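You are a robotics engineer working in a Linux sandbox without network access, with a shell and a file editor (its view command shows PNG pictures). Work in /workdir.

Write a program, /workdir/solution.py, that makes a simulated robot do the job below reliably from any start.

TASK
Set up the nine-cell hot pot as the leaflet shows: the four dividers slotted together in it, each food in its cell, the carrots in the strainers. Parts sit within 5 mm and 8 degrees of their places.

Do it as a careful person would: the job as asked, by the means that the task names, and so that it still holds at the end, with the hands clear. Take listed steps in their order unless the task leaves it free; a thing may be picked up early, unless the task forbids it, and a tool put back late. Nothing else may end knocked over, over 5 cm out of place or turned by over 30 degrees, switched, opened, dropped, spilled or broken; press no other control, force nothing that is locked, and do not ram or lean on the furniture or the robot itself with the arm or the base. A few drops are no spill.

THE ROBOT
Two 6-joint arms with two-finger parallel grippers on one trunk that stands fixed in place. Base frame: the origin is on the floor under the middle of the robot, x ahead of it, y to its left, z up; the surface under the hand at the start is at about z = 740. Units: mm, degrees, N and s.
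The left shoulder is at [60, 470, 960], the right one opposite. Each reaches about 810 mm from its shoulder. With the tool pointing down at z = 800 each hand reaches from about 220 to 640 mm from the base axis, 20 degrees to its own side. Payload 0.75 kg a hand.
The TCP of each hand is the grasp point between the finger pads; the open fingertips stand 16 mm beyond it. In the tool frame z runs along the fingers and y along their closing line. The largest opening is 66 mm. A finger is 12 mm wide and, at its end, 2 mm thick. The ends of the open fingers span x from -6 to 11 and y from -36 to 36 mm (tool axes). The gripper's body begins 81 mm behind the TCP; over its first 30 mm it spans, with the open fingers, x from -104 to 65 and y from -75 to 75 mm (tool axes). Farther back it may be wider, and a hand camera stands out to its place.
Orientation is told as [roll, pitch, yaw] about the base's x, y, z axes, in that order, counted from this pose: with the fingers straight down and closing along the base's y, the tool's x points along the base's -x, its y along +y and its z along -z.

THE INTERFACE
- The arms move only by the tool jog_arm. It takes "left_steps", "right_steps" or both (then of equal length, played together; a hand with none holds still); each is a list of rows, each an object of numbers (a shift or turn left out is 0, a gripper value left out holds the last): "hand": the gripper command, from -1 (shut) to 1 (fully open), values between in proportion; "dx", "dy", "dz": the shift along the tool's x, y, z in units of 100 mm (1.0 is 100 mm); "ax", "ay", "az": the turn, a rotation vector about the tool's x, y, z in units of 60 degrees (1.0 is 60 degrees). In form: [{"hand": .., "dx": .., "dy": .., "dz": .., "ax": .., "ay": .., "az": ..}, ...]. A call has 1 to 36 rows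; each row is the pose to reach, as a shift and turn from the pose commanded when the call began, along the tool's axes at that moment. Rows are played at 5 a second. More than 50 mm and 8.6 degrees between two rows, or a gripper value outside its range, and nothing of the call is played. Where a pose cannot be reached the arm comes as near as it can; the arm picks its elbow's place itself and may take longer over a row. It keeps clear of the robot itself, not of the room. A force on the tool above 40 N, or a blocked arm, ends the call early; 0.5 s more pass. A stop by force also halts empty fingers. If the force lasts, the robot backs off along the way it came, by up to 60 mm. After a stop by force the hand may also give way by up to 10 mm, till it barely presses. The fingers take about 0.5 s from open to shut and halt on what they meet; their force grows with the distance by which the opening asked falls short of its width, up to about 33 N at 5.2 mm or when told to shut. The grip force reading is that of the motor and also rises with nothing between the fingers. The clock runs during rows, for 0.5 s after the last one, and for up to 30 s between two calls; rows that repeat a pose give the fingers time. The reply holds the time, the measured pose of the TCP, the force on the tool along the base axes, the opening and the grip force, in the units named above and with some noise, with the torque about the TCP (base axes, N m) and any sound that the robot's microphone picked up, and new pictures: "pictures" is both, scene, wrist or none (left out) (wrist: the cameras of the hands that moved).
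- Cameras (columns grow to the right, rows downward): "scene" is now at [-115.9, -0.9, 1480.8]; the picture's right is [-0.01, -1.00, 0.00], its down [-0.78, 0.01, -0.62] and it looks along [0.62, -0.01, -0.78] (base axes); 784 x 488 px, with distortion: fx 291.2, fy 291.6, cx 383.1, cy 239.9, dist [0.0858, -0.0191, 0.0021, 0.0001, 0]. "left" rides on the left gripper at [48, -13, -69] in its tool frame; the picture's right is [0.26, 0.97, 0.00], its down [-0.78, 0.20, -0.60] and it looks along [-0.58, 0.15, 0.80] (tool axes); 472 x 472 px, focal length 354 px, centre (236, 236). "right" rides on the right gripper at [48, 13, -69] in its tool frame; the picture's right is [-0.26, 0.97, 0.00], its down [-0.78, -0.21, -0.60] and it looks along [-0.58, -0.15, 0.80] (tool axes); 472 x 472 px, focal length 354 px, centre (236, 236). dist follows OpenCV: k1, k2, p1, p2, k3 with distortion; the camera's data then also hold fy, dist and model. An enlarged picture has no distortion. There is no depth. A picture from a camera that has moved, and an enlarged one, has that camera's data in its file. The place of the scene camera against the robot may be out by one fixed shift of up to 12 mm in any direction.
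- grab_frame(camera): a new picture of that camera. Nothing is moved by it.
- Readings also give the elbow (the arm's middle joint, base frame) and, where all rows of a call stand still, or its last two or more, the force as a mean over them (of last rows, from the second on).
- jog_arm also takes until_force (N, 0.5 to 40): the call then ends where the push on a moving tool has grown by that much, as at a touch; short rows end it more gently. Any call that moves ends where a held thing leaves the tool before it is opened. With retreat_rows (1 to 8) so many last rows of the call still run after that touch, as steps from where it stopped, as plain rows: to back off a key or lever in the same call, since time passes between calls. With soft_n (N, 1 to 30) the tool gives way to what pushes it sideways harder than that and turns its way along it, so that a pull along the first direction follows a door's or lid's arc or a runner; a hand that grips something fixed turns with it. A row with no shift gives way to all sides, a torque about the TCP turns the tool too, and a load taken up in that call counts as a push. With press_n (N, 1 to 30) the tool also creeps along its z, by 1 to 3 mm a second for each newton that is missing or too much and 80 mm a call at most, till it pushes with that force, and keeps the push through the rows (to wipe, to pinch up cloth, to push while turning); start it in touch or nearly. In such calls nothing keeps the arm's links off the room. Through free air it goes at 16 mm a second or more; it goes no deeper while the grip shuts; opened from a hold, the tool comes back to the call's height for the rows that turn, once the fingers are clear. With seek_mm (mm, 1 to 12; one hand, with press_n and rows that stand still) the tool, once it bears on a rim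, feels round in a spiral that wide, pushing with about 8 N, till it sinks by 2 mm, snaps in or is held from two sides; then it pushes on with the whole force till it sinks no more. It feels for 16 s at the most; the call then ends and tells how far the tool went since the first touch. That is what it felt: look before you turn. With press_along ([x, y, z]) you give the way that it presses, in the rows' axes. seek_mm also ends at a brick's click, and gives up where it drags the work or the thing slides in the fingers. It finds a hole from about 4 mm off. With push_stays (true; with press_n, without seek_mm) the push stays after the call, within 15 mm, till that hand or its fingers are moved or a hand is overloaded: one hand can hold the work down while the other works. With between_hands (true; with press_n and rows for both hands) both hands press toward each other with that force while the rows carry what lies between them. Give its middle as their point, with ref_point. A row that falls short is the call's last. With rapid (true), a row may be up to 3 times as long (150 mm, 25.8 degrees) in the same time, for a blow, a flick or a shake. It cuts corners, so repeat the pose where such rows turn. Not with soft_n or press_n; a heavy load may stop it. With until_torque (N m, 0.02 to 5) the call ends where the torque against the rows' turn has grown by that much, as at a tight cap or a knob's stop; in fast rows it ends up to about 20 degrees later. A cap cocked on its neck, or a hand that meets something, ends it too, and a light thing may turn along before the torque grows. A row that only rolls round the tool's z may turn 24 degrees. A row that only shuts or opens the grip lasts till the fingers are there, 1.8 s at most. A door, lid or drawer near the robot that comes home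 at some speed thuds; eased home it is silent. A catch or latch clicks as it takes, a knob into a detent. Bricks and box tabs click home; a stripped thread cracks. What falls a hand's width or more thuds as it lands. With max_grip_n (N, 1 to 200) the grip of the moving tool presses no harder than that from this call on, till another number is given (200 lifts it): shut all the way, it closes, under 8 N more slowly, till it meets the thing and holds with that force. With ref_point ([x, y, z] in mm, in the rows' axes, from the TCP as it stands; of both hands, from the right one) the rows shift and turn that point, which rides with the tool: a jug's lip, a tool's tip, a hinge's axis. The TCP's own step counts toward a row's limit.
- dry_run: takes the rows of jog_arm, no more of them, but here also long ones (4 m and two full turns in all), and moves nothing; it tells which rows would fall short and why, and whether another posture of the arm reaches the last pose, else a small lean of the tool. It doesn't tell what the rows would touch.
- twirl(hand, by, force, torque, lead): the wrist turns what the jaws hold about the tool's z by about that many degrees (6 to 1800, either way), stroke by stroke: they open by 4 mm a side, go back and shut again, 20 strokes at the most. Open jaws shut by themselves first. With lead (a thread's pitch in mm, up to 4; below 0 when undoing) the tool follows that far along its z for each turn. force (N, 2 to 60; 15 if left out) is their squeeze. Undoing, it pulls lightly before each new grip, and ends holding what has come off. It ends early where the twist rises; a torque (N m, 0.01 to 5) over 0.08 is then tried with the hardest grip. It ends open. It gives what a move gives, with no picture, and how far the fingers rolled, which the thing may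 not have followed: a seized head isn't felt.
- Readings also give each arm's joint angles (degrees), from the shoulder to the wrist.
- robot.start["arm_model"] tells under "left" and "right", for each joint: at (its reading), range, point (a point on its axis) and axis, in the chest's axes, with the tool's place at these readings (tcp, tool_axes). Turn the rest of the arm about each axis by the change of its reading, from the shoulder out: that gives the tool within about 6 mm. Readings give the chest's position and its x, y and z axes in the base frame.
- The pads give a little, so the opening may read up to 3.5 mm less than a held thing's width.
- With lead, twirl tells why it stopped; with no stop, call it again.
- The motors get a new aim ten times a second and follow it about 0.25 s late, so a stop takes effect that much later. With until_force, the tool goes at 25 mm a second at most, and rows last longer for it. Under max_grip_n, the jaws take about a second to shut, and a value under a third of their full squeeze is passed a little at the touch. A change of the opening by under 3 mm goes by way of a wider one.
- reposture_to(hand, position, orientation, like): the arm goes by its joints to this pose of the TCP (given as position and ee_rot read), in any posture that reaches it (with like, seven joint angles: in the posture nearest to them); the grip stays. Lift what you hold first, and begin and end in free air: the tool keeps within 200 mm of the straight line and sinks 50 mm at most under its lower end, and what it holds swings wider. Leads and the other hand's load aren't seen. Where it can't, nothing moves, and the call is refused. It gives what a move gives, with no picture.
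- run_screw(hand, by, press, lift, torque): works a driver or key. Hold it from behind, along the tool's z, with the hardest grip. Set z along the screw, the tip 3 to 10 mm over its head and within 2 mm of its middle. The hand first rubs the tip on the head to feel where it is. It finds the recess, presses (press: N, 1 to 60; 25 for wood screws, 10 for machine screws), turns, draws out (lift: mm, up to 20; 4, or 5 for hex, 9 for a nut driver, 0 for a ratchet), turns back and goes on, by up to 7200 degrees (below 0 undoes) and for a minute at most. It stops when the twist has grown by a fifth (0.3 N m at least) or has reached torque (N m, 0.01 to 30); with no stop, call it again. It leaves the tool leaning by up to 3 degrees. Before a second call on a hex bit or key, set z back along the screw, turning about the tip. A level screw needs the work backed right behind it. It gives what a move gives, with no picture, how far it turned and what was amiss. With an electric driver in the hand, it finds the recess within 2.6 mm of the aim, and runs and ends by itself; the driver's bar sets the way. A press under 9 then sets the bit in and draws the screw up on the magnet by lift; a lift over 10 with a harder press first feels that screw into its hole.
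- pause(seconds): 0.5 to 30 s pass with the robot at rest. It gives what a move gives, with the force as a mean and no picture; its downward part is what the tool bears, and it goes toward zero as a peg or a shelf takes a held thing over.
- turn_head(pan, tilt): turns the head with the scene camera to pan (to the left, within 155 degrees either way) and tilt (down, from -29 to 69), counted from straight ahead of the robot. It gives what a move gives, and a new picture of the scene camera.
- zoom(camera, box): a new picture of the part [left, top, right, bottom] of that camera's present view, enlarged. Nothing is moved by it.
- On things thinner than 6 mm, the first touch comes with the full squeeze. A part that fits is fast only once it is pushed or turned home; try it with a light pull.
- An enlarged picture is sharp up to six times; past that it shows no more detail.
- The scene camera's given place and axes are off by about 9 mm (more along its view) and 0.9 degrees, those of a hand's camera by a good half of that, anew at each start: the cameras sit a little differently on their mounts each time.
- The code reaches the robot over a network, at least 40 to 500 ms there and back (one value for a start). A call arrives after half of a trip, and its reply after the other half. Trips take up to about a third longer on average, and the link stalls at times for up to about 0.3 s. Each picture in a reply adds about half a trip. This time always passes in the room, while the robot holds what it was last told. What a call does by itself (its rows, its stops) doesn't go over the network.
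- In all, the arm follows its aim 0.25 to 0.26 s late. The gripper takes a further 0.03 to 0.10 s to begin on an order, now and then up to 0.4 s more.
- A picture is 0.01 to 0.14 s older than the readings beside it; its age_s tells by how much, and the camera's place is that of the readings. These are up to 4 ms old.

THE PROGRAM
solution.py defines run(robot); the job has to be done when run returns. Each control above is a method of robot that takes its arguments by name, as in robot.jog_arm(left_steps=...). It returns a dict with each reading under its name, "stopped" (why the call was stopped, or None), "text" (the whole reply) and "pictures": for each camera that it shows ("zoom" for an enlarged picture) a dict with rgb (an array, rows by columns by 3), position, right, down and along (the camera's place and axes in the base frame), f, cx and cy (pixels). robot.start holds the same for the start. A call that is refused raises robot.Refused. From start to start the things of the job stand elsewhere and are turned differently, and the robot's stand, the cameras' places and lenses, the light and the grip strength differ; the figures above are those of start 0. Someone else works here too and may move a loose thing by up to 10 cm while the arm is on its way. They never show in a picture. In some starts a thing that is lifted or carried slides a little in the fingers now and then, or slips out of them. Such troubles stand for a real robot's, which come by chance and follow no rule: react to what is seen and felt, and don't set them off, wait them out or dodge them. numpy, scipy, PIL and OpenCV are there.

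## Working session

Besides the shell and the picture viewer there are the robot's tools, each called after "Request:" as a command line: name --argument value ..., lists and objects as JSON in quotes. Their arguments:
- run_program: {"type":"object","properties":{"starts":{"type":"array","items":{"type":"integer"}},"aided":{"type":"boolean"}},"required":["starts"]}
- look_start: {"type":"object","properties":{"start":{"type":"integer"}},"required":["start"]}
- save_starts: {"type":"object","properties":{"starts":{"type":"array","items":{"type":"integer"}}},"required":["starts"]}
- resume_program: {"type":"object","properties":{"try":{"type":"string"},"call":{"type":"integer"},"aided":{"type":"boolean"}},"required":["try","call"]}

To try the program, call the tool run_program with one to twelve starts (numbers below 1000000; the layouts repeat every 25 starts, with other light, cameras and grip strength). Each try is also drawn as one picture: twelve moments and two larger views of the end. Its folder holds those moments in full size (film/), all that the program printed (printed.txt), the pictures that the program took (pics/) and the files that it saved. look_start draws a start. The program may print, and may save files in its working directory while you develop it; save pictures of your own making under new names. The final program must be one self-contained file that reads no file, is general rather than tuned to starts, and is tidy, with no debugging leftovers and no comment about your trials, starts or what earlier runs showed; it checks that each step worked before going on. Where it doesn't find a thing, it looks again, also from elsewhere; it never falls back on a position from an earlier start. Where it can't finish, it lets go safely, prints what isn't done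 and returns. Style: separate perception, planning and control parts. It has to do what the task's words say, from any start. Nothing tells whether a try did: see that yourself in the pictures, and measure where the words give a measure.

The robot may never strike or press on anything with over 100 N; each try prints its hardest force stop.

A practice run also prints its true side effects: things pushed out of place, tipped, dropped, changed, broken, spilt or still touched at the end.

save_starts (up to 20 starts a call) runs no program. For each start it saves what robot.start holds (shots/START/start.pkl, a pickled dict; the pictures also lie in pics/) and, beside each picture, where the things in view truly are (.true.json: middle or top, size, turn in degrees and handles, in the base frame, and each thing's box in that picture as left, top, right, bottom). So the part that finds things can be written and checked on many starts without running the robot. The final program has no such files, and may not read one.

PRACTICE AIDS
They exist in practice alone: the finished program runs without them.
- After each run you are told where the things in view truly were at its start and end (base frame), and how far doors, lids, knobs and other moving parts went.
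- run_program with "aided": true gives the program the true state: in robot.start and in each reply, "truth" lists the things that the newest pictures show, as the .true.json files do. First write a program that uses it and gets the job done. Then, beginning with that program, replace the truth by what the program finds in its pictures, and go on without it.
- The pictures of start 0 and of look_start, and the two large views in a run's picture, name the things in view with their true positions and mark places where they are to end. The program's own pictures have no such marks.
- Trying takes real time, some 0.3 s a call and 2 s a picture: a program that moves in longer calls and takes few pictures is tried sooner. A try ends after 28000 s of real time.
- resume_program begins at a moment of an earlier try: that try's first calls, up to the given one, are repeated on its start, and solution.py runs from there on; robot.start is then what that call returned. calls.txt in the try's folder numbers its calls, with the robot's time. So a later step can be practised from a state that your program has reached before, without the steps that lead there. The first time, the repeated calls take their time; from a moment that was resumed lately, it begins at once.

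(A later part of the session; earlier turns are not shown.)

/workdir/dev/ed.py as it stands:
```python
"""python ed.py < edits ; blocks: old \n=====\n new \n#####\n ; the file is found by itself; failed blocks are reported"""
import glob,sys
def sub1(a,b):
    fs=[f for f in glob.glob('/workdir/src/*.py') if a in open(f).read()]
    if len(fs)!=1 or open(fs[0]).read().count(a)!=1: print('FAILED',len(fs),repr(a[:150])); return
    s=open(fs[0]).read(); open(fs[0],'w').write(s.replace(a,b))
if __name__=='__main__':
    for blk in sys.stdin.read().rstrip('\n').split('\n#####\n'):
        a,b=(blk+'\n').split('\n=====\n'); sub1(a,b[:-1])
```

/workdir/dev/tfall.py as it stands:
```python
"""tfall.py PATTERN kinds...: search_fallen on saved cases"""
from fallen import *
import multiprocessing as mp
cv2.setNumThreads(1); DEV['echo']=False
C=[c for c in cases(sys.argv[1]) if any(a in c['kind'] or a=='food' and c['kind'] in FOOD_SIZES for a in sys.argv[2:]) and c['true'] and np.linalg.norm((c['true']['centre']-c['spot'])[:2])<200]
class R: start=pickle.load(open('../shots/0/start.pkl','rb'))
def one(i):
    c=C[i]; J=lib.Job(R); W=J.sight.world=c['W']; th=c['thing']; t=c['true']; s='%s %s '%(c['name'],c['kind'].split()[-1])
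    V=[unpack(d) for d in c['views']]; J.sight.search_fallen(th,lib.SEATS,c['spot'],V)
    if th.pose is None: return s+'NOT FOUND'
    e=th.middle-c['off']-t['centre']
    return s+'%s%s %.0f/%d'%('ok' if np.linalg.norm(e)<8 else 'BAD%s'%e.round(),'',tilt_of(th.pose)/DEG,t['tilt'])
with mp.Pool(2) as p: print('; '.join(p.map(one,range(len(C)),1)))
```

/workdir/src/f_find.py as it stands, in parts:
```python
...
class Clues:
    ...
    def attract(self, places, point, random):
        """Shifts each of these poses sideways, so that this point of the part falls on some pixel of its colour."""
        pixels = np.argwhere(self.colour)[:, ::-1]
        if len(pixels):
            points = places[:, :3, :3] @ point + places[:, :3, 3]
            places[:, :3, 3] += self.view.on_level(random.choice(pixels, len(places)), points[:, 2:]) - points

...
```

```bash
cd /workdir; cat src/p_job.py src/n_handling.py
```

```text
# ======================================================================================
# The job
# ======================================================================================

MOVES_PER_SEAT, MOVES_PER_PART, MAX_FETCHES, MAX_SEARCHES, MAX_TROUBLES = 8, 10, 6, 4, 30
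MISFIT_TO_MEND = 0.75


class Job:
    def __init__(self, robot):
        self.link = Link(robot)
        self.arms = [Arm(self.link, "left"), Arm(self.link, "right")]
        self.world = World([seat.kind for seat in SEATS])
        self.sight = Sight(self.link, self.arms, self.world)
        self.hands = Hands(self.link, self.arms, self.world, self.sight)
        self.tries = collections.Counter()
        self.home = self.workplace = None
        self.prepared = self.calibrated = self.pot_is_away = False

    def may_try(self, what, limit):
        self.tries[what] += 1
        return self.tries[what] <= limit

    def prepare(self):
        for arm in self.arms:
            arm.anchor()
        for arm in self.arms:
            self.hands.find_camera(arm)
        self.sight.aim_head()
        self.prepared = True

    def survey(self):
        self.hands.withdraw()
        missing = self.sight.survey(SEATS)
        note("missing", [thing.kind for thing in missing + self.world.lost()])
        note("world", self.world)
        for vessel in missing:
            if vessel is self.world.pot or vessel.pose is None:
                self.sight.aim_head()
                raise Trouble(f"the {vessel.kind} is not to be seen")

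    def calibrate(self):
        """Each hand looks at what stands on its side and at the pot, to learn where it truly is."""
        world, hands = self.world, self.hands
        for arm, vessel, yaws in zip(self.arms, (world.rack, world.tray), ((40, -20, -70), (-30, 40))):
            views = hands.look_around(arm, vessel.position, yaws, 910)
            if not self.sight.calibrate(arm, hands.look_around(arm, world.pot.position, (0,), 900) + views):
                raise Trouble(f"the pot or the {vessel.kind} is not where it was")
            if vessel is world.rack:
                self.sight.sort_dividers(views)
        self.calibrated = True

    def slide(self, wanted):
        goal, holds = plan_slide(self.world, self.arms, wanted)
        if goal is not None and not self.pot_is_at(goal):
            self.hands.slide_pot(goal, holds)
            self.survey()
            if not self.pot_is_at(goal):
                raise Trouble("the pot has not come along")

    def pot_is_at(self, place):
        return place is not None and np.abs(self.world.pot.corners(place) - self.world.pot.corners()).max() < 20

    def fetch_pot(self):
        """Draws the pot near, so that the hands reach into all of its cells from above."""
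        pot = self.world.pot
        self.home = pot.pose if self.home is None else self.home
        self.pot_is_away = True
        self.slide(WORKPLACE)
        for arm in self.arms[::-1]:
            for view in self.hands.look_around(arm, pot.position, (-45, 0, 45), 890):
                self.sight.register(arm, view)
        self.workplace = pot.pose

    def return_pot(self):
        """Slides the pot back; what could not be done by now is given up."""
        self.tries.update(dict.fromkeys(self.due_seats(), MOVES_PER_SEAT))
        self.slide(self.home)
        self.pot_is_away = False

    def due_seats(self):
        allowed = MISFIT_TO_MEND if self.pot_is_away else 1
        return [seat for seat in SEATS if self.tries[seat] < MOVES_PER_SEAT and seat.is_due(self.world, allowed)]

    def free_hand(self, arm):
        """Deals with a part that is held after a trouble or a rescue: to its seat, else aside, else into the other hand."""
        if self.may_try("held", 4):
            due = self.due_seats()
            goal = plan_put(self.world, arm, [seat for seat in due if seat.kind == due[0].kind])
            if goal is not None:
                return self.hands.put(arm, goal)
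            if move := plan_handover(arm, self.hands.other(arm)):
                note("handover", arm.held.kind, move.cost, move.grasp.tool, move.goal)
                return self.hands.hand_over(arm, move.grasp, move.goal)
        self.hands.set_aside(arm)
        self.survey()

    def make(self, move, purpose):
        """Makes a planned move, if there is one, and tells whether there was."""
        note("move" if move else "no move", getattr(purpose, "name", "rescue " + purpose.kind), *([move.arm.side, move.cost, move.thing.kind, move.thing.pose, move.grasp.tool, move.grasp.width, move.goal] if move else []))
        if move is None:
            return False
        self.tries[purpose] += 1
        self.tries["held"] = 0
        if move.is_nudge:
            self.hands.nudge(move.arm, move.thing, move.grasp, move.goal)
        else:
            self.hands.pick(move.arm, move.thing, move.grasp)
            if move.goal is not None:
                self.hands.put(move.arm, move.goal)
        note("misfit", *([purpose.name, purpose.misfit(self.world)] if purpose in SEATS else []))
        return True

    def serve(self, seat):
        return self.make(plan_move(self.world, self.arms, seat), seat)

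    def rescue(self, part):
        return self.tries[part] < MOVES_PER_PART and self.make(plan_rescue(self.world, self.arms, part), part)

    def step(self):
        """Does the next thing for the pot's contents; tells whether there was one."""
        holder = next((arm for arm in self.arms if arm.held), None)
        fallen = [part for part in self.world.lost() if part.has_fallen]
        due = self.due_seats()
        if not self.calibrated:
            self.calibrate()
        elif holder:
            self.free_hand(holder)
        elif fallen:
            self.hands.search(fallen, SEATS)
        elif any(self.rescue(part) for part in strays(self.world)):
            pass
        elif self.world.lost() and self.may_try("search", MAX_SEARCHES):
            self.survey()
            self.hands.search(self.world.lost(), SEATS)
        elif due and not self.pot_is_at(self.workplace) and self.may_try("fetch", MAX_FETCHES):
            self.fetch_pot()
        elif not any(self.serve(seat) for seat in due):
            if not due or self.pot_is_at(WORKPLACE) or not self.may_try("fetch", MAX_FETCHES):
                return False
            self.fetch_pot()
        return True

    def work(self):
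        """Goes on from whatever state things are in, until a fresh look shows nothing more to do."""
        if not self.prepared:
            self.prepare()
        self.survey()
        while True:
            if self.step():
                while self.step():
                    pass
                self.survey()
            elif self.pot_is_away:
                self.return_pot()
            else:
                return self.hands.withdraw()

    def give_up(self):
        """Sets down what is still held, and takes the hands out of the way."""
        for arm in self.arms:
            with contextlib.suppress(Trouble):
                if arm.held:
                    self.hands.set_aside(arm)
        with contextlib.suppress(Trouble):
            self.hands.withdraw()

    def undone(self):
        if self.world.pot.pose is None:
            return ["everything, as the pot was not found"]
        away = self.home is not None and gap(self.home, self.world.pot.pose)[0] > 50
        return [seat.name for seat in SEATS if seat.misfit(self.world) > 1] + (["putting the pot back"] if away else [])


def run(robot):
    job = Job(robot)
    for _ in range(MAX_TROUBLES):
        try:
            job.work()
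            break
        except (Trouble, ValueError, cv2.error) as trouble:
            print(f"Looking again, as {trouble}.")
            note("TROUBLE", trouble)
    else:
        job.give_up()
    undone = job.undone()
    print("Not done: " + "; ".join(undone) + "." if undone else "The hot pot is set up.")


# ======================================================================================
# Control: picking up, setting down and sliding, each checked as it goes
# ======================================================================================

FULL_GRIP = 200
GRIP_FORCES = {"tofu": 8, "soup": 15, "carrot": 15, "corn": 15, "mushroom": 12}
SEARCH_SPOTS = [np.array([x, y, TABLE]) for y in (-260, -1, 260) for x in (400, 660)]
OVERRUN = 70.0  # about how far a hand travels on after it has lost its part


class Hands:
    def __init__(self, link, arms, world, sight):
        self.link, self.arms, self.world, self.sight = link, arms, world, sight

    def other(self, arm):
        return self.arms[1 - self.arms.index(arm)]

    def travel(self, arm, goal, opening=None):
        arm.go(route(self.world, arm, goal, opening or 0), 20 if arm.held else 28, opening)

    def rise(self, arm, height):
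        arm.go([shifted(arm.pose, Z * height)], 8, free=False)

    def park(self, arm):
        if gap(arm.pose, arm.rest)[0] > 40:
            self.travel(arm, arm.rest)
        if not arm.command_known:
            arm.anchor()

    def stand_by(self, arm, thing):
        """The free hand watches while a divider is set in, and keeps out of the way otherwise."""
        goal = watchpoint(arm, self.world.pot)
        if thing.kind not in DIVIDERS or not arm.reaches(goal):
            self.park(arm)
        elif gap(arm.pose, goal)[0] > 20:
            self.travel(arm, goal, MAX_OPENING)

    def find_camera(self, arm):
        inward = -np.sign(arm.chain.shoulder[1])
        for shift in ((0, 0, 0), (60, 120 * inward, -20), (0, 220 * inward, -20)):
            self.travel(arm, shifted(arm.rest, shift), MAX_OPENING)
            if self.sight.find_camera(arm):
                return self.park(arm)
        raise Trouble(f"the {arm.side} camera does not show its fingers")

    def look_around(self, arm, spot, yaws, height):
        """A hand's pictures of a spot on the table from several sides."""
        self.park(self.other(arm))
        views = []
        for yaw in yaws:
            goal = viewpoint(arm, np.r_[spot[:2], TABLE + 30], yaw * DEG, height)
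            if goal is not None:
                self.travel(arm, goal, MAX_OPENING)
                views.append(self.sight.hand_view(arm))
        return views

    def search(self, parts, seats):
        """Looks for lost parts with the hands' cameras: where they were last seen, then all over the table."""
        for spot in [part.corners(part.last_seen).mean(axis=0) for part in parts if part.last_seen is not None] + SEARCH_SPOTS:
            if any(part.pose is None for part in parts):
                arm = nearest_arm(self.arms, spot)
                views = self.look_around(arm, spot, (-70, 0, 70), 930)
                self.park(arm)
                self.sight.search_closely(seats, spot, arm, views)
        for part in parts:
            part.has_fallen = False

    def check_pot(self):
        if not self.sight.confirm_vessel(self.world.pot, 2.5):
            raise Trouble("the pot is not where it was")

    def check_grip(self, arm, kind, width):
        note("grip", kind, arm.opening, self.link.readings[arm.side + "_grasp_force"])
        if not arm.grips(width):
            raise Trouble(f"the {kind} is not in the fingers")

    def look_at(self, arm, thing):
        if thing is self.world.pot:
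            self.check_pot()
            self.sight.bearings(arm)
            return
        view, trusted = self.sight.bearings(arm, [thing])
        if not self.sight.confirm(thing, view, 2 if trusted else 5):
            raise Trouble(f"the {thing.kind} is not where it was")

    def hover(self, arm, thing, grasp):
        """Brings the open fingers over a thing and has a close look at it; returns the tool's pose for the grasp."""
        self.travel(arm, stand_off(thing.pose @ grasp.tool), grasp.opening)
        for _ in range(3):
            self.look_at(arm, thing)
            goal = thing.pose @ grasp.tool
            if gap(arm.pose, stand_off(goal))[0] < 7:
                break
            arm.go([stand_off(goal)], 8)
        return goal

    def reach_around(self, arm, thing, grasp):
        goal = self.hover(arm, thing, grasp)
        arm.go([arm.between(goal, stand_off(goal), 0.6), goal], 6, free=False)
        arm.settle(goal, 2, 2, 2)
        if gap(arm.pose, goal)[0] > 5:
            raise Trouble(f"the fingers do not get around the {thing.kind}")

    def shut_on(self, arm, thing, grasp):
        if grasp.press:
            arm.go([backed(arm.pose, -grasp.press)], 3, free=False)
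        command = arm.command if grasp.press else arm.relaxed()
        self.link.play({arm: [command] * 6}, 0, max_grip_n=GRIP_FORCES.get(thing.kind, FULL_GRIP))
        self.check_grip(arm, thing.kind, grasp.width)

    def pick(self, arm, thing, grasp):
        thing.misses += 1
        self.park(self.other(arm))
        self.reach_around(arm, thing, grasp)
        self.shut_on(arm, thing, grasp)
        arm.take(thing, grasp)
        self.rise(arm, 40)
        self.check_grip(arm, thing.kind, grasp.width)
        thing.misses = 0

    def hand_over(self, giver, grasp, place):
        """Passes a part from one hand to the other in free air. Whatever happens, the empty hand backs away."""
        taker, thing = self.other(giver), giver.held
        self.park(taker)
        self.travel(giver, giver.holding_at(place))
        self.travel(taker, backed(place @ grasp.tool, OFFER_DISTANCES[0]), grasp.opening)
        try:
            for distance in OFFER_DISTANCES[1:]:
                taker.go([backed(giver.held_pose @ grasp.tool, distance)], 10)
                if not self.sight.confirm_offered(giver, taker) or gap(giver.held_pose, place)[1] > 20 * DEG:
                    raise Trouble(f"the {thing.kind} is not held out as planned")
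            taker.go([backed(giver.held_pose @ grasp.tool, distance) for distance in (25, 0)], 5, free=False)
            with contextlib.suppress(Trouble):  # the new grip may draw the part out of the old one
                self.shut_on(taker, thing, grasp)
            self.check_grip(taker, thing.kind, grasp.width)
            giver.give_up()
            taker.take(thing, grasp)
        finally:
            empty = self.other(thing.holder)
            empty.set_fingers(empty.opening + 2 * FINGER_GAP, 4)
            empty.go([backed(empty.pose, OFFER_DISTANCES[0])], 10)
            for arm in self.arms:
                arm.anchor()
            self.park(empty)

    def look_at_held(self, arm):
        """Measures how the part sits in the fingers."""
        thing = arm.held
        self.check_grip(arm, thing.kind, arm.width)
        if thing.kind in DIVIDERS:
            views = [self.sight.view_of(np.r_[thing.corners(arm.held_pose), self.world.pot.corners()])]
            view, trusted = self.sight.bearings(self.other(arm))
            views += [view] * trusted
        else:
            views = [self.sight.bearings(arm)[0]]
        if not self.sight.confirm_held(arm, views):
            raise Trouble(f"the {thing.kind} does not show in the fingers")

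    def lower(self, arm, goal):
        """Lets the held part down step by step, and stops if it catches on something."""
        way = arm.pose[2, 3] - goal[2, 3]
        for height in np.linspace(way, 0, int(way / 32) + 2)[1:]:
            arm.go([shifted(goal, Z * height)], 5, free=False)
            if arm.pose[2, 3] - goal[2, 3] > height + 7:
                raise Trouble(f"the {arm.held.kind} does not go down")
        arm.settle(goal, 3 if arm.held.kind in DIVIDERS else 1.3, 8, 4)

    def let_go(self, arm):
        arm.set_fingers(arm.width + 2 * RELEASE_GAP + 8 * (arm.held.kind not in FOOD_SIZES), 4)
        arm.give_up()
        self.rise(arm, 50)

    def put(self, arm, goal):
        """Sets the held part down at a goal; a goal in the pot follows the pot."""
        thing, pot = arm.held, self.world.pot
        in_pot = inverse(pot.pose) @ goal if pot.covers(goal[:3, 3], POT_WALL) else None
        self.stand_by(self.other(arm), thing)
        self.travel(arm, arm.holding_at(approach(self.world, thing, goal).look))
        for _ in range(3):
            if in_pot is not None:
                self.check_pot()
                goal = pot.pose @ in_pot
            self.look_at_held(arm)
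            goal = best_goal(self.world, arm, [goal], LEAST_SLACK)
            if goal is None:
                raise Trouble(f"the {thing.kind} cannot be set down as it is held")
            look, line_up, entry = approach(self.world, thing, goal)
            distance, angle = gap(arm.held_pose, look)
            if distance < 7 and angle < 3 * DEG:
                break
            self.travel(arm, arm.holding_at(look))
        drop = release_height(arm.holding_at(goal), arm.width, self.world.standing())
        note("put", thing.kind, "drop", drop)
        arm.go([arm.holding_at(shifted(line_up, Z * 6)), arm.holding_at(line_up)], 4)
        arm.settle(arm.holding_at(line_up), *((1.3, 2.5) if thing.kind in DIVIDERS else (3, 5)))
        if entry:
            arm.go([arm.holding_at(place) for place in entry], 3, free=False)
        self.lower(arm, arm.holding_at(shifted(goal, Z * drop)))
        self.let_go(arm)
        self.check_result(arm, thing, goal)

    def check_result(self, arm, thing, goal):
        thing.pose = goal
        arm.set_fingers(MAX_OPENING, 2)
        if not self.sight.confirm(thing, self.sight.bearings(arm, [thing])[0], 3):
            raise Trouble(f"the {thing.kind} does not stand where it was left")

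    def set_aside(self, arm):
        """Sets the held part down by feel alone: on a spare place, else anyhow on the table, else where it was."""
        thing = arm.held
        goal = next(goal for goal in (plan_put(self.world, arm), plan_lay_down(self.world, arm), thing.pose) if goal is not None)
        self.park(self.other(arm))
        self.travel(arm, arm.holding_at(approach(self.world, arm.held, goal).look))
        with contextlib.suppress(Trouble):
            self.lower(arm, arm.holding_at(goal))
        self.let_go(arm)
        thing.lose(fallen=True)

    def nudge(self, arm, thing, touch, goal):
        """Draws a part a short way, with the fingertips pressed lightly on its top."""
        thing.misses += 1
        self.park(self.other(arm))
        start = self.hover(arm, thing, touch._replace(opening=24))
        arm.go([shifted(start, Z * 30)], 8, touch.opening)
        arm.go([shifted(start, -Z * touch.press)], 4, free=False)
        arm.drag(at_height(goal @ inverse(thing.pose) @ arm.pose, start[2, 3] - touch.press))
        self.rise(arm, 55)
        self.check_result(arm, thing, goal)
        thing.misses = 0

    def slide_pot(self, goal, holds):
        """Slides the pot over the table, with one of its walls pinched in each hand."""
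        pot = self.world.pot
        for arm in self.arms:
            self.park(arm)
        for arm, grasp in zip(self.arms, holds):
            self.reach_around(arm, pot, grasp)
        self.link.play({arm: [arm.relaxed()] * 4 for arm in self.arms}, 0, max_grip_n=FULL_GRIP)
        for arm, grasp in zip(self.arms, holds):
            self.check_grip(arm, "pot", grasp.width)
        places = [slid(pot.pose, goal, share) for share in eased(int(gap(pot.pose, goal)[0] / 8) + 5)]
        grips = {arm: inverse(pot.pose) @ arm.pose for arm in self.arms}
        self.link.play({arm: arm.commands([arm.calibration.reading_for(place @ grip) for place in places])
                        for arm, grip in grips.items()})
        for arm in self.arms:
            note("slid", arm.side, arm.opening, arm.pose @ inverse(grips[arm]), goal)
        self.link.play({arm: [arm.relaxed()] * 2 for arm in self.arms})
        self.world.move(pot, at_height(slid(*(arm.pose @ inverse(grip) for arm, grip in grips.items()), 0.5), TABLE))
        self.link.play({arm: [arm.relaxed()] * 3 for arm in self.arms}, holds[0].width + 10)
        for arm in self.arms:
            self.rise(arm, 50)
            self.park(arm)

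    def withdraw(self):
        """After a trouble: frees the fingers of anything but a part that is still held, and parks the arms."""
        for part in self.world.standing():
            if part.misses > 1:
                part.lose(fallen=True)
        for arm in self.arms:
            if arm.held and not arm.grips(arm.width):
                thing, way_back = arm.held, arm.held.position - arm.held_pose[:3, 3]
                arm.give_up()
                thing.pose = shifted(thing.pose, unit(way_back) * min(np.linalg.norm(way_back), OVERRUN))
                thing.lose(fallen=True)
            if not arm.held and arm.squeezes:
                arm.set_fingers(min(arm.opening + 7, MAX_OPENING))
        for arm in self.arms:
            self.park(arm)
```

```bash
cd /workdir/dev; export OMP_NUM_THREADS=1 OPENBLAS_NUM_THREADS=1; python ed.py <<'E'
    for clue, share in zip(clues, np.array_split(places[:, 0], len(clues) + 2)):
        clue.attract(share, middle, random)
=====
    if kind == "strainer":
        for clue, share in zip(clues, np.array_split(places[:, 0], len(clues) + 2)):
            clue.attract(share, middle, random)
E
time python tfall.py '03[04]_*' food
```

```text
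12/104 mushroom ok 22/24; 13/141 tofu ok 2/0; 13/176 corn ok 41/40; 13/213 mushroom BAD[7. 5. 0.] 0/0; 14/114 corn ok 16/16; 14/134 corn ok 89/90; 15/155 soup ok 90/90; 15/175 corn BAD[1. 8. 4.] 74/90; 15/198 mushroom ok 153/150; 16/168 mushroom ok 28/28; 17/111 corn ok 89/90; 17/177 mushroom ok 169/170; 18/147 corn NOT FOUND; 18/168 corn ok 30/30; 18/210 mushroom ok 170/170; 19/131 carrot ok 17/18; 20/108 corn ok 49/49; 20/129 soup ok 89/90; 20/149 carrot ok 90/90; 20/191 mushroom ok 161/159; 21/130 soup ok 2/0; 21/187 mushroom ok 173/170; 23/100 soup ok 90/90; 23/120 corn ok 34/33; 23/176 mushroom NOT FOUND; 2/425 tofu ok 0/90; 2/520 corn ok 0/9; 2/612 mushroom ok 0/0; 2/644 mushroom ok 0/0; 2/663 mushroom ok 0/0; 2/681 mushroom ok 0/0
real	2m42.428s
user	5m4.070s
sys	0m11.171s
```

```bash
cd /workdir; cat src/k_plan.py
```

```text
# ======================================================================================
# Planning: the leaflet's layout
# ======================================================================================


class Seat:
    """Where a part belongs, in cells from the pot's middle: ahead, and to the left."""

    def __init__(self, kind, ahead, left, yaw=0):
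        self.kind, self.name = kind, f"the {kind} at cell ({ahead:+g}, {left:+g})"
        height = POT_FLOOR + DIVIDER_HEIGHT / 2 * (kind in DIVIDERS) + CUP_FLOOR * (kind == "carrot")
        self.in_pot = flat_pose(ahead * CELL, left * CELL, height, yaw * DEG)

    def place(self, world):
        return world.pot.pose @ self.in_pot

    def occupant(self, world):
        room = (CELL - FOOD_SIZES[self.kind][0]) / 2 + 2 if self.kind in FOOD_SIZES else 14
        to_seat = inverse(self.place(world))
        return next((thing for thing in world.standing() if thing.kind == self.kind and not thing.is_tipped
                     and np.abs(carry(to_seat, thing.position)).max() < room), None)

    def nearest_place(self, world, thing):
        """Of the poses in which a part sits well here, the one that it is turned from least."""
        if self.kind in ROUND_FOODS:
            return flat_pose(*self.place(world)[:3, 3], yaw_of(thing.pose))
        return min(alike(self.kind, self.place(world)), key=lambda place: gap(thing.pose, place)[1])

    def misfit(self, world):
        """How far its part is off, as a share of what the task allows."""
        thing = self.occupant(world)
        if thing is None:
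            return np.inf
        distance, angle = gap(thing.pose, self.nearest_place(world, thing))
        return max(distance / 5, angle / (8 * DEG))

    def builds_on(self, other):
        """Dividers go in one after the other and before all else, and a strainer before its carrot."""
        same_cell = np.allclose(self.in_pot[:2, 3], other.in_pot[:2, 3])
        return SEATS.index(other) < SEATS.index(self) and (other.kind in DIVIDERS or same_cell)

    def is_blocked(self, world):
        """Whether a stray part is in the way: in its cell, or for a divider anywhere in the pot."""
        middle, half = (world.pot.pose, POT_WALL) if self.kind in DIVIDERS else (self.place(world), 0.6 * CELL)
        return any(np.abs(carry(inverse(middle), part.middle)[:2]).max() < half for part in strays(world))

    def is_due(self, world, allowed):
        """Whether its part is to be brought or set right now."""
        if self.kind in DIVIDERS and self.occupant(world) and any(other.occupant(world) for other in SEATS if other.builds_on(self)):
            return False
        return (self.misfit(world) > allowed and not self.is_blocked(world)
                and all(other.occupant(world) for other in SEATS if self.builds_on(other)))


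SEATS = [Seat("lower divider", 0.5, 0, 90), Seat("lower divider", -0.5, 0, 90),
         Seat("upper divider", 0, -0.5), Seat("upper divider", 0, 0.5),
         Seat("strainer", 0, 1, 90), Seat("strainer", 0, -1, -90),
         Seat("tofu", 1, 0), Seat("tofu", -1, 0), Seat("corn", 1, 1), Seat("corn", -1, -1),
         Seat("soup", 0, 0), Seat("carrot", 0, 1), Seat("carrot", 0, -1),
         Seat("mushroom", -1, 1), Seat("mushroom", 1, -1)]


def alike(kind, place):
    """The poses in which a part looks the same as in this one."""
    count = 1 if kind == "strainer" else 2 if kind in DIVIDERS else 4
    return [place @ flat_pose(0, 0, 0, 2 * np.pi * k / count) for k in range(count)]


def strays(world):
    """The parts that lie tipped, on top of something, or in the pot but in no seat; the highest first."""
    loose = [part for part in world.standing([seat.occupant(world) for seat in SEATS]) if part in world.parts]
    return sorted((part for part in loose if world.pot.covers(part.middle, POT_WALL) or not world.stands(part)),
                  key=lambda part: -part.middle[2])


# ======================================================================================
# Planning: keeping clear
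# ======================================================================================

TRUNK_FRONT, TRUNK_TOP = 195.0, 838.0


class Prism(typing.NamedTuple):
    """An upright block with rounded corners in a part's frame; hollow if it has a wall."""
    half: tuple
    top: float
    corner: float = 0.0
    at: tuple = (0.0, 0.0)
    wall: float = np.inf

    def distance(self, points):
        """Seen from above."""
        beyond = np.abs(points[:, :2] - self.at) - self.half + self.corner
        outside = np.hypot(*np.maximum(beyond, 0).T) + np.minimum(beyond.max(axis=1), 0) - self.corner
        return np.maximum(outside, -outside - self.wall)


PRISMS = {
    "pot": [Prism((119, 119), POT_RIM, 13, wall=4.8), Prism((119, 119), POT_FLOOR, 13),
            *(Prism((39, 12), 59, at=(0, y)) for y in (-131, 131)),
            *(Prism((6, 4), 55, at=(x, y)) for x in (-CELL / 2, CELL / 2) for y in (-110, 110))],
    "tray": [Prism((TRAY_HALF,) * 2, TRAY_RIM, 13, wall=4), Prism((TRAY_HALF,) * 2, TRAY_FLOOR, 13)],
    "rack": [Prism(tuple(RACK_HALF), 29)],
    "strainer": [Prism((CUP_RADIUS,) * 2, CUP_HEIGHT + 1.5, CUP_RADIUS, wall=7), Prism((6, 7), 100, 2, (STRAINER_GRIP[0], 0))],
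    **{kind: [Prism((DIVIDER_LENGTH / 2, 1), DIVIDER_HEIGHT / 2)] for kind in DIVIDERS},
    **{kind: [Prism((width / 2,) * 2, height, width / 2 if kind in ROUND_FOODS else 2)]
       for kind, (width, height) in FOOD_SIZES.items()}}


def skin(corners, spacing):
    """Points on the faces of a piece that is given by its 2 x 2 x 2 corners."""
    counts = [int(np.linalg.norm(np.diff(corners, axis=k), axis=-1).max() / spacing) + 2 for k in range(3)]
    grid = np.einsum("ai,bj,ck,ijkx->abcx", *(np.linspace((1, 0), (0, 1), count) for count in counts), corners)
    outside = np.ones(counts, bool)
    outside[1:-1, 1:-1, 1:-1] = False
    return grid[outside]


@functools.cache
def hand_points(opening):
    return np.concatenate([skin(piece, 2.5 if piece[..., 2].max() > 0 else 9) for piece in hand_pieces(opening)])


@functools.cache
def part_points(kind):
    if SHAPES[kind].bodies:
        return np.concatenate(SHAPES[kind].bodies)
    return skin(Thing(kind).corners(np.eye(4)).reshape(2, 2, 2, 3), 5)


def prisms_of(thing):
    """A frame, and the prisms in it that hold a thing."""
    if not thing.is_tipped:
        return thing.pose, PRISMS[thing.kind]
    points = carry(thing.pose, part_points(thing.kind))
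    middle, size, degrees = cv2.minAreaRect(points[:, :2].astype(np.float32))
    return flat_pose(*middle, 0, degrees * DEG), [Prism(np.divide(size, 2), points[:, 2].max())]


def rise_needed(points, things, margin):
    """How far the points must rise to be above all that is under them or beside them within the margin."""
    rise = np.max(np.where(points[:, 0] < TRUNK_FRONT, TRUNK_TOP, TABLE) - points[:, 2])
    blocks = [prisms_of(thing) for thing in things]
    highest = max((frame[2, 3] + prism.top for frame, prisms in blocks for prism in prisms), default=0)
    points = points[points[:, 2] + rise < highest + 5]
    for frame, prisms in blocks:
        local = carry(inverse(frame), points)
        for prism in prisms:
            low = local[local[:, 2] < prism.top - rise]
            rise = np.max(prism.top - low[prism.distance(low) < margin, 2], initial=rise)
    return rise


def route(world, arm, goal, opening, clearance=14.0):
    """Stations that take a hand and what it holds up, over everything, and down to the goal."""
    start = arm.pose
    points = hand_points(round(max(opening, arm.opening)))[::3]
    if arm.held:
        points = np.r_[points, carry(arm.grip, part_points(arm.held.kind))]
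    low = min(start[2, 3], goal[2, 3])
    count = int(gap(start, goal)[0] / 15 + 2 * gap(start, arm.between(start, goal, 0.5))[1] / (8 * DEG)) + 2
    swept = [carry(at_height(arm.between(start, goal, share), low), points) for share in np.linspace(0, 1, count)]
    level = low + rise_needed(np.concatenate(swept), world.standing(), clearance) + clearance
    return [at_height(end, max(level, end[2, 3])) for end in (start, goal)] + [goal]


def nearest_arm(arms, point):
    return min(arms, key=lambda arm: np.linalg.norm(point - arm.chain.shoulder))


def viewpoint(arm, point, yaw, height):
    """A pose at that height from which the hand's camera looks at the point, leaning no more than it must."""
    outward = unit((point - arm.chain.shoulder) * (1, 1, 0))
    for lean in np.arange(0, 45, 5) * DEG:
        tool = tool_pose((0, 0, height), np.arctan2(outward[1], outward[0]) + yaw, outward * np.tan(lean) - Z)
        eye, along = (tool @ arm.mount)[:3, 3], (tool @ arm.mount)[:3, 2]
        tool = shifted(tool, (point - eye - along * min((point[2] - eye[2]) / along[2], 300)) * (1, 1, 0))
        if arm.reaches(tool) and tool[0, 3] > TRUNK_FRONT + 30:
            return tool
    return None


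def watchpoint(arm, pot):
    """A pose beside the pot from which one hand's camera sees what the other hand holds over it."""
    side = np.sign(arm.chain.shoulder[1])
    return pot.pose @ tool_pose((0, side * 235, 175), -side * 90 * DEG, (0, -side * 0.6, -1))


# ======================================================================================
# Planning: grasps and moves
# ======================================================================================

FINGER_GAP, RELEASE_GAP, NUDGE_OPENING, STAND_OFF = 8.0, 1.5, 8.0, 45.0
LEAST_SLACK, SPARE_SLACK = 3.0, 8.0  # a goal is chosen with reach to spare, as the part may shift in the fingers
DIVIDER_ENTRY = ((-2, 81, 3.5), (-2, 71, 3.5), (-2, 62, 3.5), (2, 58, 3.5), (2, 49, 3.5), (0, 41, 0))


class Grasp(typing.NamedTuple):
    """The tool's pose in the frame of the thing, the thing's width there, and the fingers' opening as they come.

    With press, the hand aims that much farther, to bear with its fingertips on the thing or on the floor beside it.
    """
    tool: np.ndarray
    width: float
    opening: float
    cost: float
    press: float = 0.0


class Approach(typing.NamedTuple):
    """Poses of a part over its goal: where it is looked at, where it is lined up, and on its way in."""
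    look: np.ndarray
    line_up: np.ndarray
    entry: list


class Move(typing.NamedTuple):
    cost: float
    arm: object
    thing: Thing
    grasp: Grasp
    goal: np.ndarray = None

    @property
    def is_nudge(self):
        return self.grasp.width == 0


def best_first(options):
    return sorted(options, key=lambda option: option.cost)


def pinches(point, depth, widths, leans, cost=0.0):
    """Grasps with the fingertips depth beyond a point; widths maps yaw to width. They lean about the closing line."""
    def tool(yaw, lean):
        return tool_pose(point, yaw * DEG) @ pose(rotation=turn(Y * lean * DEG)) @ pose(Z * depth - FINGER_TIP)

    return best_first(Grasp(tool(yaw, lean), width, max(width + 2 * FINGER_GAP, 24), cost + (lean / 12) ** 2)
                      for yaw, width in widths.items() for lean in leans)


@functools.cache
def grasps(kind):
    if kind in DIVIDERS:
        return pinches(Z * (DIVIDER_HEIGHT / 2 - 9), 9, {0: 2, 180: 2}, range(-40, 41, 5))
    if kind == "strainer":
        return pinches(STRAINER_GRIP + Z * 2, 10, {0: 14, 90: 12, 180: 14, 270: 12}, range(-70, 71, 5))
    width, height = FOOD_SIZES[kind]
    yaws = range(0, 360, 45 if kind in ROUND_FOODS else 90)
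    level = 9 if kind == "mushroom" else max(height - 14, 11.5)
    return pinches(Z * level, 4, dict.fromkeys(yaws, width), range(-35, 36, 5))


@functools.cache
def far_grasps(kind):
    """For a strainer at the end of the arm's reach: the fingertips just get hold of its grip, askew if need be."""
    widths = dict.fromkeys(range(0, 360, 10) if kind == "strainer" else (), 15)
    return pinches(STRAINER_GRIP + Z * 5, 4, widths, range(-70, -44, 2), 12)


def stand_off(tool):
    """Where the hand has a look before it goes there: above, or behind if its camera hangs low."""
    return shifted(tool, STAND_OFF * (unit(Z - tool[2, 1] * tool[:3, 1]) if tool[2, 0] > 0 else -tool[:3, 2]))


def backed(tool, distance):
    return tool @ pose(-Z * distance)


def can_work_at(arm, tool, slack=LEAST_SLACK):
    return arm.reaches(tool, slack) and arm.reaches(shifted(tool, Z * 90), slack)


def can_take(arm, grasp, place, things):
    tool = place @ grasp.tool
    return (can_work_at(arm, tool) and arm.reaches(stand_off(tool), LEAST_SLACK)
            and rise_needed(carry(tool, hand_points(grasp.opening)), things, 3) < -1.5)


def release_height(tool, width, things, margin=1):
    """How far short of its place a thing must be let go, for the fingers to have room."""
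    return max(0.0, rise_needed(carry(tool, hand_points(width + 2 * RELEASE_GAP)), things, margin) + 0.5)


def approach(world, thing, goal):
    """How a part comes to its goal. A divider has little room in the pot: one end dips in and goes to its wall first."""
    if thing.kind in DIVIDERS and world.pot.covers(goal[:3, 3], POT_WALL):
        look, line_up, *entry = (goal @ pose((along, 0, height), turn(Y * tilt * DEG)) for along, height, tilt in DIVIDER_ENTRY)
        return Approach(look, line_up, entry)
    strainers = [other for other in world.standing() if other.kind == "strainer"]
    rise = max(rise_needed(carry(goal, part_points(thing.kind)), world.standing(strainers), 25), 10)
    off_handle = sum(-10 * other.pose[:3, 0] for other in strainers if other.covers(goal[:3, 3], 15))
    return Approach(shifted(goal, Z * (rise + 14) + off_handle), shifted(goal, Z * (rise + 4)), [])


def placings(arms, thing, holds, goals, things, slack):
    """The ways to set the thing down at one of the goals with one of the grasps, best first."""
    moves = []
    for arm, goal, grasp in itertools.product(arms, goals, holds):
        tool = goal @ grasp.tool
        if can_work_at(arm, tool, slack):
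            drop = release_height(tool, grasp.width, things)
            if drop < (40 if thing.kind in FOOD_SIZES else 1):
                cost = grasp.cost + arm.strain(tool) + (drop + release_height(tool, grasp.width, things, 4)) / 2
                moves.append(Move(cost, arm, thing, grasp, goal))
    return best_first(moves)


def feasible(moves, things):
    """The moves whose grasp can be had where their thing stands, best first; with a narrower opening if need be."""
    moves = [move._replace(cost=move.cost + move.arm.strain(move.thing.pose @ move.grasp.tool)) for move in moves]
    moves = [move._replace(cost=move.cost + less / 2, grasp=move.grasp._replace(opening=move.grasp.opening - less))
             for move in moves for less in (0, 4, 8) if move.grasp.opening - less >= move.grasp.width + FINGER_GAP]
    return (move for move in best_first(moves) if can_take(move.arm, move.grasp, move.thing.pose, things))


def takings(arms, thing, holds, things):
    """The ways to get at the thing where it stands, best first."""
    return feasible((Move(grasp.cost, arm, thing, grasp) for arm in arms for grasp in holds), things)


def direct_move(candidates, ways, things):
    """The best of the ways to set a part down for which one of the candidates can be taken, from any side that looks alike."""
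    moves = [Move(way.cost + 3 * (k > 0 and thing.kind in FOOD_SIZES), way.arm, thing,
                  way.grasp._replace(tool=own @ way.grasp.tool), way.goal @ inverse(own))
             for thing in candidates for way in ways for k, own in enumerate(alike(thing.kind, np.eye(4)))]
    return next(feasible(moves, things), None)


def free_spots(world, thing):
    """Places on the bare table, in the scene camera's view, where a part can be set down for a while."""
    things = world.standing([thing])
    disc = np.concatenate([circle(radius, TABLE + 1, 16) for radius in (15, 35)])
    return [(x, y) for x in range(275, 640, 40) for y in range(-320, 380, 40)
            if rise_needed(disc + (x, y, 0), things, 25) < 0]


def detour(world, arms, thing, ways):
    """The first of two moves, for a part that has to be set down and taken anew on its way."""
    things = world.standing([thing])
    takes = itertools.islice(takings(arms, thing, grasps(thing.kind) + far_grasps(thing.kind), world.standing()), 3)
    options = []
    for (x, y), take, yaw in itertools.product(free_spots(world, thing), takes, range(0, 360, 30)):
        spot = flat_pose(x, y, TABLE, yaw_of(thing.pose) + yaw * DEG)
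        if take.arm.chain.reaches(spot @ take.grasp.tool, 20):
            length = np.linalg.norm(spot[:3, 3] - thing.position) + gap(spot, ways[0].goal)[0]
            cost = take.cost + take.arm.strain(spot @ take.grasp.tool) + length / 200 + gap(spot, thing.pose)[1]
            options += [(take._replace(cost=cost + way.cost + way.arm.strain(spot @ way.grasp.tool), goal=spot), way)
                        for way in ways[:6] if way.arm.chain.slack(spot @ way.grasp.tool) > 20]
    for move, way in sorted(options, key=lambda option: option[0].cost):
        if all(can_take(step.arm, step.grasp, move.goal, things) for step in (move, way)):
            return move
    return None


def plan_move(world, arms, seat):
    """The next move toward a part sitting well in the seat, or None if there is none."""
    occupant = seat.occupant(world)
    if occupant and seat.kind in FOOD_SIZES:
        return plan_nudge(world, arms, occupant, seat.nearest_place(world, occupant))
    seated = [other.occupant(world) for other in SEATS]
    candidates = [occupant] if occupant else [thing for thing in world.standing(seated + strays(world)) if thing.kind == seat.kind]
    if not candidates:
        return None
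    ways = placings(arms, candidates[0], grasps(seat.kind), [seat.place(world)], world.standing([occupant]), SPARE_SLACK)
    moves = [direct_move(candidates, ways, world.standing())]
    if ways and not any(moves) and seat.kind not in DIVIDERS:
        moves = [detour(world, arms, thing, [way for way in ways if way.arm is arm])
                 for thing in candidates for arm in {way.arm.side: way.arm for way in ways}.values()]
    if ways and not any(moves) and not occupant:
        moves = [plan_rescue(world, arms, thing) for thing in candidates]
    return min(filter(None, moves), key=lambda move: move.cost, default=None)


def top_of(thing):
    """A level frame on top of a part, over its middle."""
    return flat_pose(*thing.middle[:2], thing.corners()[:, 2].max(), yaw_of(thing.pose))


def plan_nudge(world, arms, thing, goal):
    """A way to draw a part to a goal with the fingertips on its top, where the fingers have no room beside it."""
    top, things = inverse(thing.pose) @ top_of(thing), world.standing([thing])
    for point in [np.zeros(3), *circle(5, 0, 8)]:
        touches = pinches(point, 0, dict.fromkeys(range(0, 360, 15), 0), range(-20, 21, 5))
        touches = [Grasp(top @ touch.tool, 0, NUDGE_OPENING, touch.cost, 14 if thing.kind in DIVIDERS else 3) for touch in touches]
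        for move in takings(arms, thing, touches, things):
            if release_height(goal @ move.grasp.tool, NUDGE_OPENING, things) == 0:
                return move._replace(goal=goal)
    return None


def best_goal(world, arm, places, slack=SPARE_SLACK):
    """The easiest of these places for the part as the hand holds it, turned as suits the hand; None if none will do."""
    thing = arm.held
    turns = (0, 15, 30, 45, 60, 75) if thing.kind in ROUND_FOODS and len(places) == 1 else (0,)
    goals = [goal @ flat_pose(0, 0, 0, yaw * DEG) for place in places for goal in alike(thing.kind, place) for yaw in turns]
    ways = placings([arm], thing, [Grasp(inverse(arm.grip), arm.width, arm.width, 0)], goals, world.standing(), slack)
    return min(ways, key=lambda way: way.cost + np.dot(gap(way.goal, arm.held_pose), (0.005, 8))).goal if ways else None


def plan_put(world, arm, seats=()):
    """Where a part that is already in the hand goes: to one of the seats if it can, else out of the way."""
    thing = arm.held
    for seat in seats:
        if seat.kind == thing.kind and not seat.occupant(world):
            if (goal := best_goal(world, arm, [seat.place(world)])) is not None:
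                return goal
    if thing.kind in DIVIDERS:
        spare = [slot for slot in rack_slots(world.rack.pose) if not world.is_taken(slot, thing.kind)]
    else:
        spare = [flat_pose(x, y, TABLE, yaw_of(arm.held_pose) + yaw * DEG) for x, y in free_spots(world, thing) for yaw in (-40, 0, 40)]
    return best_goal(world, arm, spare)


# ======================================================================================
# Planning: parts that have fallen
# ======================================================================================

MEETING_POINT = np.array([430.0, 0.0, 980.0])
OFFER_DISTANCES = (130.0, 60.0, 35.0)


def pinch_lines(kind):
    """(point, axis, width, depths, cost): the lines in a part along which it can be pinched, from any side.

    Depths tell how far the fingertips may go beyond the point, the safest first.
    """
    diameters = circle(1, 0, 24)[:12]
    if kind in DIVIDERS:
        offsets = (0, 20, -20, 55, -55, 75, -75, 95, -95)
        return ([((x, 0, z), Y, 2, (9, 2), abs(x) / 5) for x in offsets for z in (18, -18)]
                + [((x, 0, 0), Z, DIVIDER_HEIGHT, (7, -2), 5 + abs(x) / 5) for x in offsets])
    if kind == "strainer":
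        return ([(Z * CUP_HEIGHT / 2, axis, 2 * CUP_RADIUS, (8,), 4) for axis in diameters]
                + [(STRAINER_GRIP, X, 12, (8, 2), 0), (STRAINER_GRIP, Y, 14, (8, 2), 0)])
    width, height = FOOD_SIZES[kind]
    depths = (7, 3, -3, -8, -13)
    if kind == "mushroom":
        return [(Z * 8, Z, height, depths, 0)] + [(Z * 8, axis, width, (7, 3, 1), 0) for axis in diameters]
    return [(Z * height / 2, axis, size, depths, 0)
            for axis, size in [(Z, height)] + [(axis, width) for axis in diameters[::1 if kind in ROUND_FOODS else 6]]]


def stray_grasps(thing):
    """The grasps from about above for a part that lies any way up."""
    down, body, found = -thing.pose[2, :3], part_points(thing.kind), []
    for (point, axis, width, depths, cost), side in itertools.product(pinch_lines(thing.kind), (1, -1)):
        along = unit(down - (down @ axis) * axis)
        for lean in np.arange(-50, 51, 10) * DEG:
            frame = pose(point, np.c_[np.cross(side * axis, along), side * axis, along] @ turn(Y * lean))
            slant = np.arccos(np.clip(frame[:3, 2] @ down, -1, 1)) / DEG
            past_handle = width == 2 * CUP_RADIUS and frame[2, 2] < -0.35
            for rank, depth in enumerate(depths if slant < 55 and not past_handle else ()):
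                flat = width == DIVIDER_HEIGHT and depth < 0
                if flat or depth - np.min((body - point) @ frame[:3, 2]) > 6:
                    found.append(Grasp(frame @ pose(Z * depth - FINGER_TIP), width, np.clip(width + 2 * FINGER_GAP, 24, MAX_OPENING),
                                       cost + 3 * rank + (slant / (5 if flat else 15)) ** 2, 8 * flat))
    return found


def free_shifts(world, thing):
    """The shifts by which a part slides over its floor and meets nothing, the shortest first."""
    things, body, shifts = world.standing([thing]), carry(thing.pose, part_points(thing.kind)), []
    outward = (body - thing.middle) * (1, 1, 0)
    body += 3 * Z - 2.5 * outward / (1e-6 + np.linalg.norm(outward, axis=1, keepdims=True))
    for way in circle(4, 0, 24) @ world.pot.pose[:3, :3].T:
        shifts += itertools.takewhile(lambda shift: rise_needed(body + shift, things, 1) < 0, np.outer(range(1, 21), way))
    return sorted(shifts, key=np.linalg.norm)


def plan_draw(world, arms, thing):
    """A nudge of a part that lies flat, to where the fingers have room beside it; None if there is no such place."""
    if tilt_of(thing.pose) > TIPPED and not (thing.kind in DIVIDERS and abs(thing.pose[2, 1]) > np.cos(TIPPED)):
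        return None
    width = FOOD_SIZES[thing.kind][0] if thing.kind in FOOD_SIZES else DIVIDER_HEIGHT
    yaws = range(0, 180, 180 if thing.kind in DIVIDERS else 22 if thing.kind in ROUND_FOODS else 90)
    holds = pinches(np.zeros(3), 9 if thing.kind in FOOD_SIZES else -2, dict.fromkeys(yaws, width), (0,))
    hands = [carry(top_of(thing) @ grasp.tool, hand_points(width + FINGER_GAP)[::2]) for grasp in holds]
    for margin, shift in itertools.product((14, 7, 5, 3.5), free_shifts(world, thing)):
        if any(rise_needed(hand + shift, world.standing([thing]), margin) < -1.5 for hand in hands):
            return plan_nudge(world, arms, thing, shifted(thing.pose, shift))
    return None


def plan_clearing(world, arms, food):
    """A way to take out the upper divider beside a food in the pot, so that the fingers get room."""
    for seat in SEATS:
        divider = seat.occupant(world)
        if seat.kind == "upper divider" and divider and divider.covers(food.middle, (POT_WALL, CELL)):
            arm = nearest_arm(arms, world.rack.position)
            return next(takings([arm], divider, stray_grasps(divider), world.standing([divider])), None)
    return None


def plan_rescue(world, arms, thing):
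    """The next move toward getting hold of a part that lies awkwardly: taking it, or first making room for that."""
    take = next(takings(arms, thing, stray_grasps(thing), world.standing([thing])), None)
    lopsided = take and take.grasp.press and abs(carry(take.grasp.tool, FINGER_TIP)[0]) > 10
    if thing.kind == "strainer" or take and not lopsided:
        return take
    return plan_draw(world, arms, thing) or (take if thing.kind in DIVIDERS else plan_clearing(world, arms, thing))


def offered_grasps(giver):
    """The grasps with which the other hand can take a held part and set it down upright, best first."""
    kind = giver.held.kind
    fingers = KDTree(carry(inverse(giver.grip), np.r_[hand_points(giver.width), hand_points(giver.width + FINGER_GAP)]))
    frames = [pose(X * x) for x in (0, 20, -20, 55, -55)] if kind in DIVIDERS else either_way_up(kind, np.eye(4))
    found = []
    for frame, grasp in itertools.product(frames, [grasp for grasp in grasps(kind) if grasp.cost < 5]):
        tool, opening = frame @ grasp.tool, min(grasp.opening + FINGER_GAP, MAX_OPENING)
        hand = np.r_[hand_points(grasp.width), hand_points(opening)][::3]
        room = min(fingers.query(carry(backed(tool, back), hand), distance_upper_bound=30)[0].min() for back in (0, 15, 30))
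        if room > 6:
            found.append(Grasp(tool, grasp.width, opening, grasp.cost + abs(frame[0, 3]) * (kind in DIVIDERS) / 10 + 100 / min(room, 30)))
    return best_first(found)


def plan_handover(giver, taker):
    """Where one hand holds out its part, and how the other takes it; each arm keeps to its own side."""
    across, moves = unit(taker.chain.shoulder - giver.chain.shoulder), []
    for grasp, spin, tilt in itertools.product(offered_grasps(giver)[:12], range(0, 360, 15), (0, 15, -15)):
        facing = swing(unit(inverse(giver.grip)[:3, 2] - grasp.tool[:3, 2]), across)
        place = pose(MEETING_POINT, turn(X * tilt * DEG) @ turn(Y * spin * DEG) @ facing) @ pose(-grasp.tool[:3, 3])
        tools = {giver: giver.holding_at(place), taker: place @ grasp.tool}
        if all(arm.reaches(backed(tool, back)) for arm, tool in tools.items() for back in (0, OFFER_DISTANCES[0])):
            bends = sum(arm.strain(tool) + (arm.chain.joints(tool)[3] / (50 * DEG)) ** 2 for arm, tool in tools.items())
            moves.append(Move(grasp.cost + bends, taker, giver.held, grasp, place))
    return min(moves, key=lambda move: move.cost, default=None)


def plan_lay_down(world, arm):
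    """A free place on the table for a held part, whichever way up the hand holds it."""
    body = part_points(arm.held.kind)
    places = [tool_pose((x, y, 0), yaw * DEG) @ arm.grip for x, y in free_spots(world, arm.held) for yaw in range(-90, 91, 45)]
    places = [shifted(place, Z * (TABLE + 8 - carry(place, body)[:, 2].min())) for place in places]
    return min((place for place in places
                if can_work_at(arm, arm.holding_at(place)) and rise_needed(carry(place, body), world.standing(), 25) < 0),
               key=lambda place: arm.strain(arm.holding_at(place)), default=None)


# ======================================================================================
# Planning: sliding the pot
# ======================================================================================

WORKPLACE = flat_pose(328, -5, TABLE)
POT_OUTLINE = np.concatenate([edge_shape(points).ends[:, 0] for points in (rounded_square(119, 13, 1), rectangle(39, 143, 48))])


def slid(a, b, share):
    return flat_pose(*(a + (b - a) * share)[:3, 3], yaw_of(a) + wrap(yaw_of(b) - yaw_of(a)) * share)


def pot_grasp(arm, places, things):
    """A pinch of the wall on the arm's own side that serves at all these places of the pot."""
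    point = np.array([-74, np.sign(arm.chain.shoulder[1]) * POT_WALL, POT_RIM - 10])
    for grasp in pinches(point, 10, {0: 3}, range(-45, 46, 5)):
        if all(can_take(arm, grasp, place, things) for place in places):
            return grasp
    return None


def plan_slide(world, arms, wanted):
    """The place nearest to the wanted one to which the pot slides freely, and each arm's grasp for that."""
    pot = world.pot
    things = world.standing(world.with_contents(pot))
    options = itertools.product(range(-60, 101, 20), range(-100, 101, 5), (14, 9, 5, 2))
    for x, y, margin in sorted(options, key=lambda o: np.hypot(o[0], o[1]) + 300 / o[2]):
        goal = shifted(wanted, (x, y, 0))
        swept = np.concatenate([carry(slid(pot.pose, goal, share), POT_OUTLINE) for share in np.linspace(0.1, 1, 28)])
        if goal[0, 3] >= WORKPLACE[0, 3] and rise_needed(swept, things, margin) < 0:
            holds = [pot_grasp(arm, (pot.pose, goal), things) for arm in arms]
            if all(holds):
                return goal, holds
    return None, None
```

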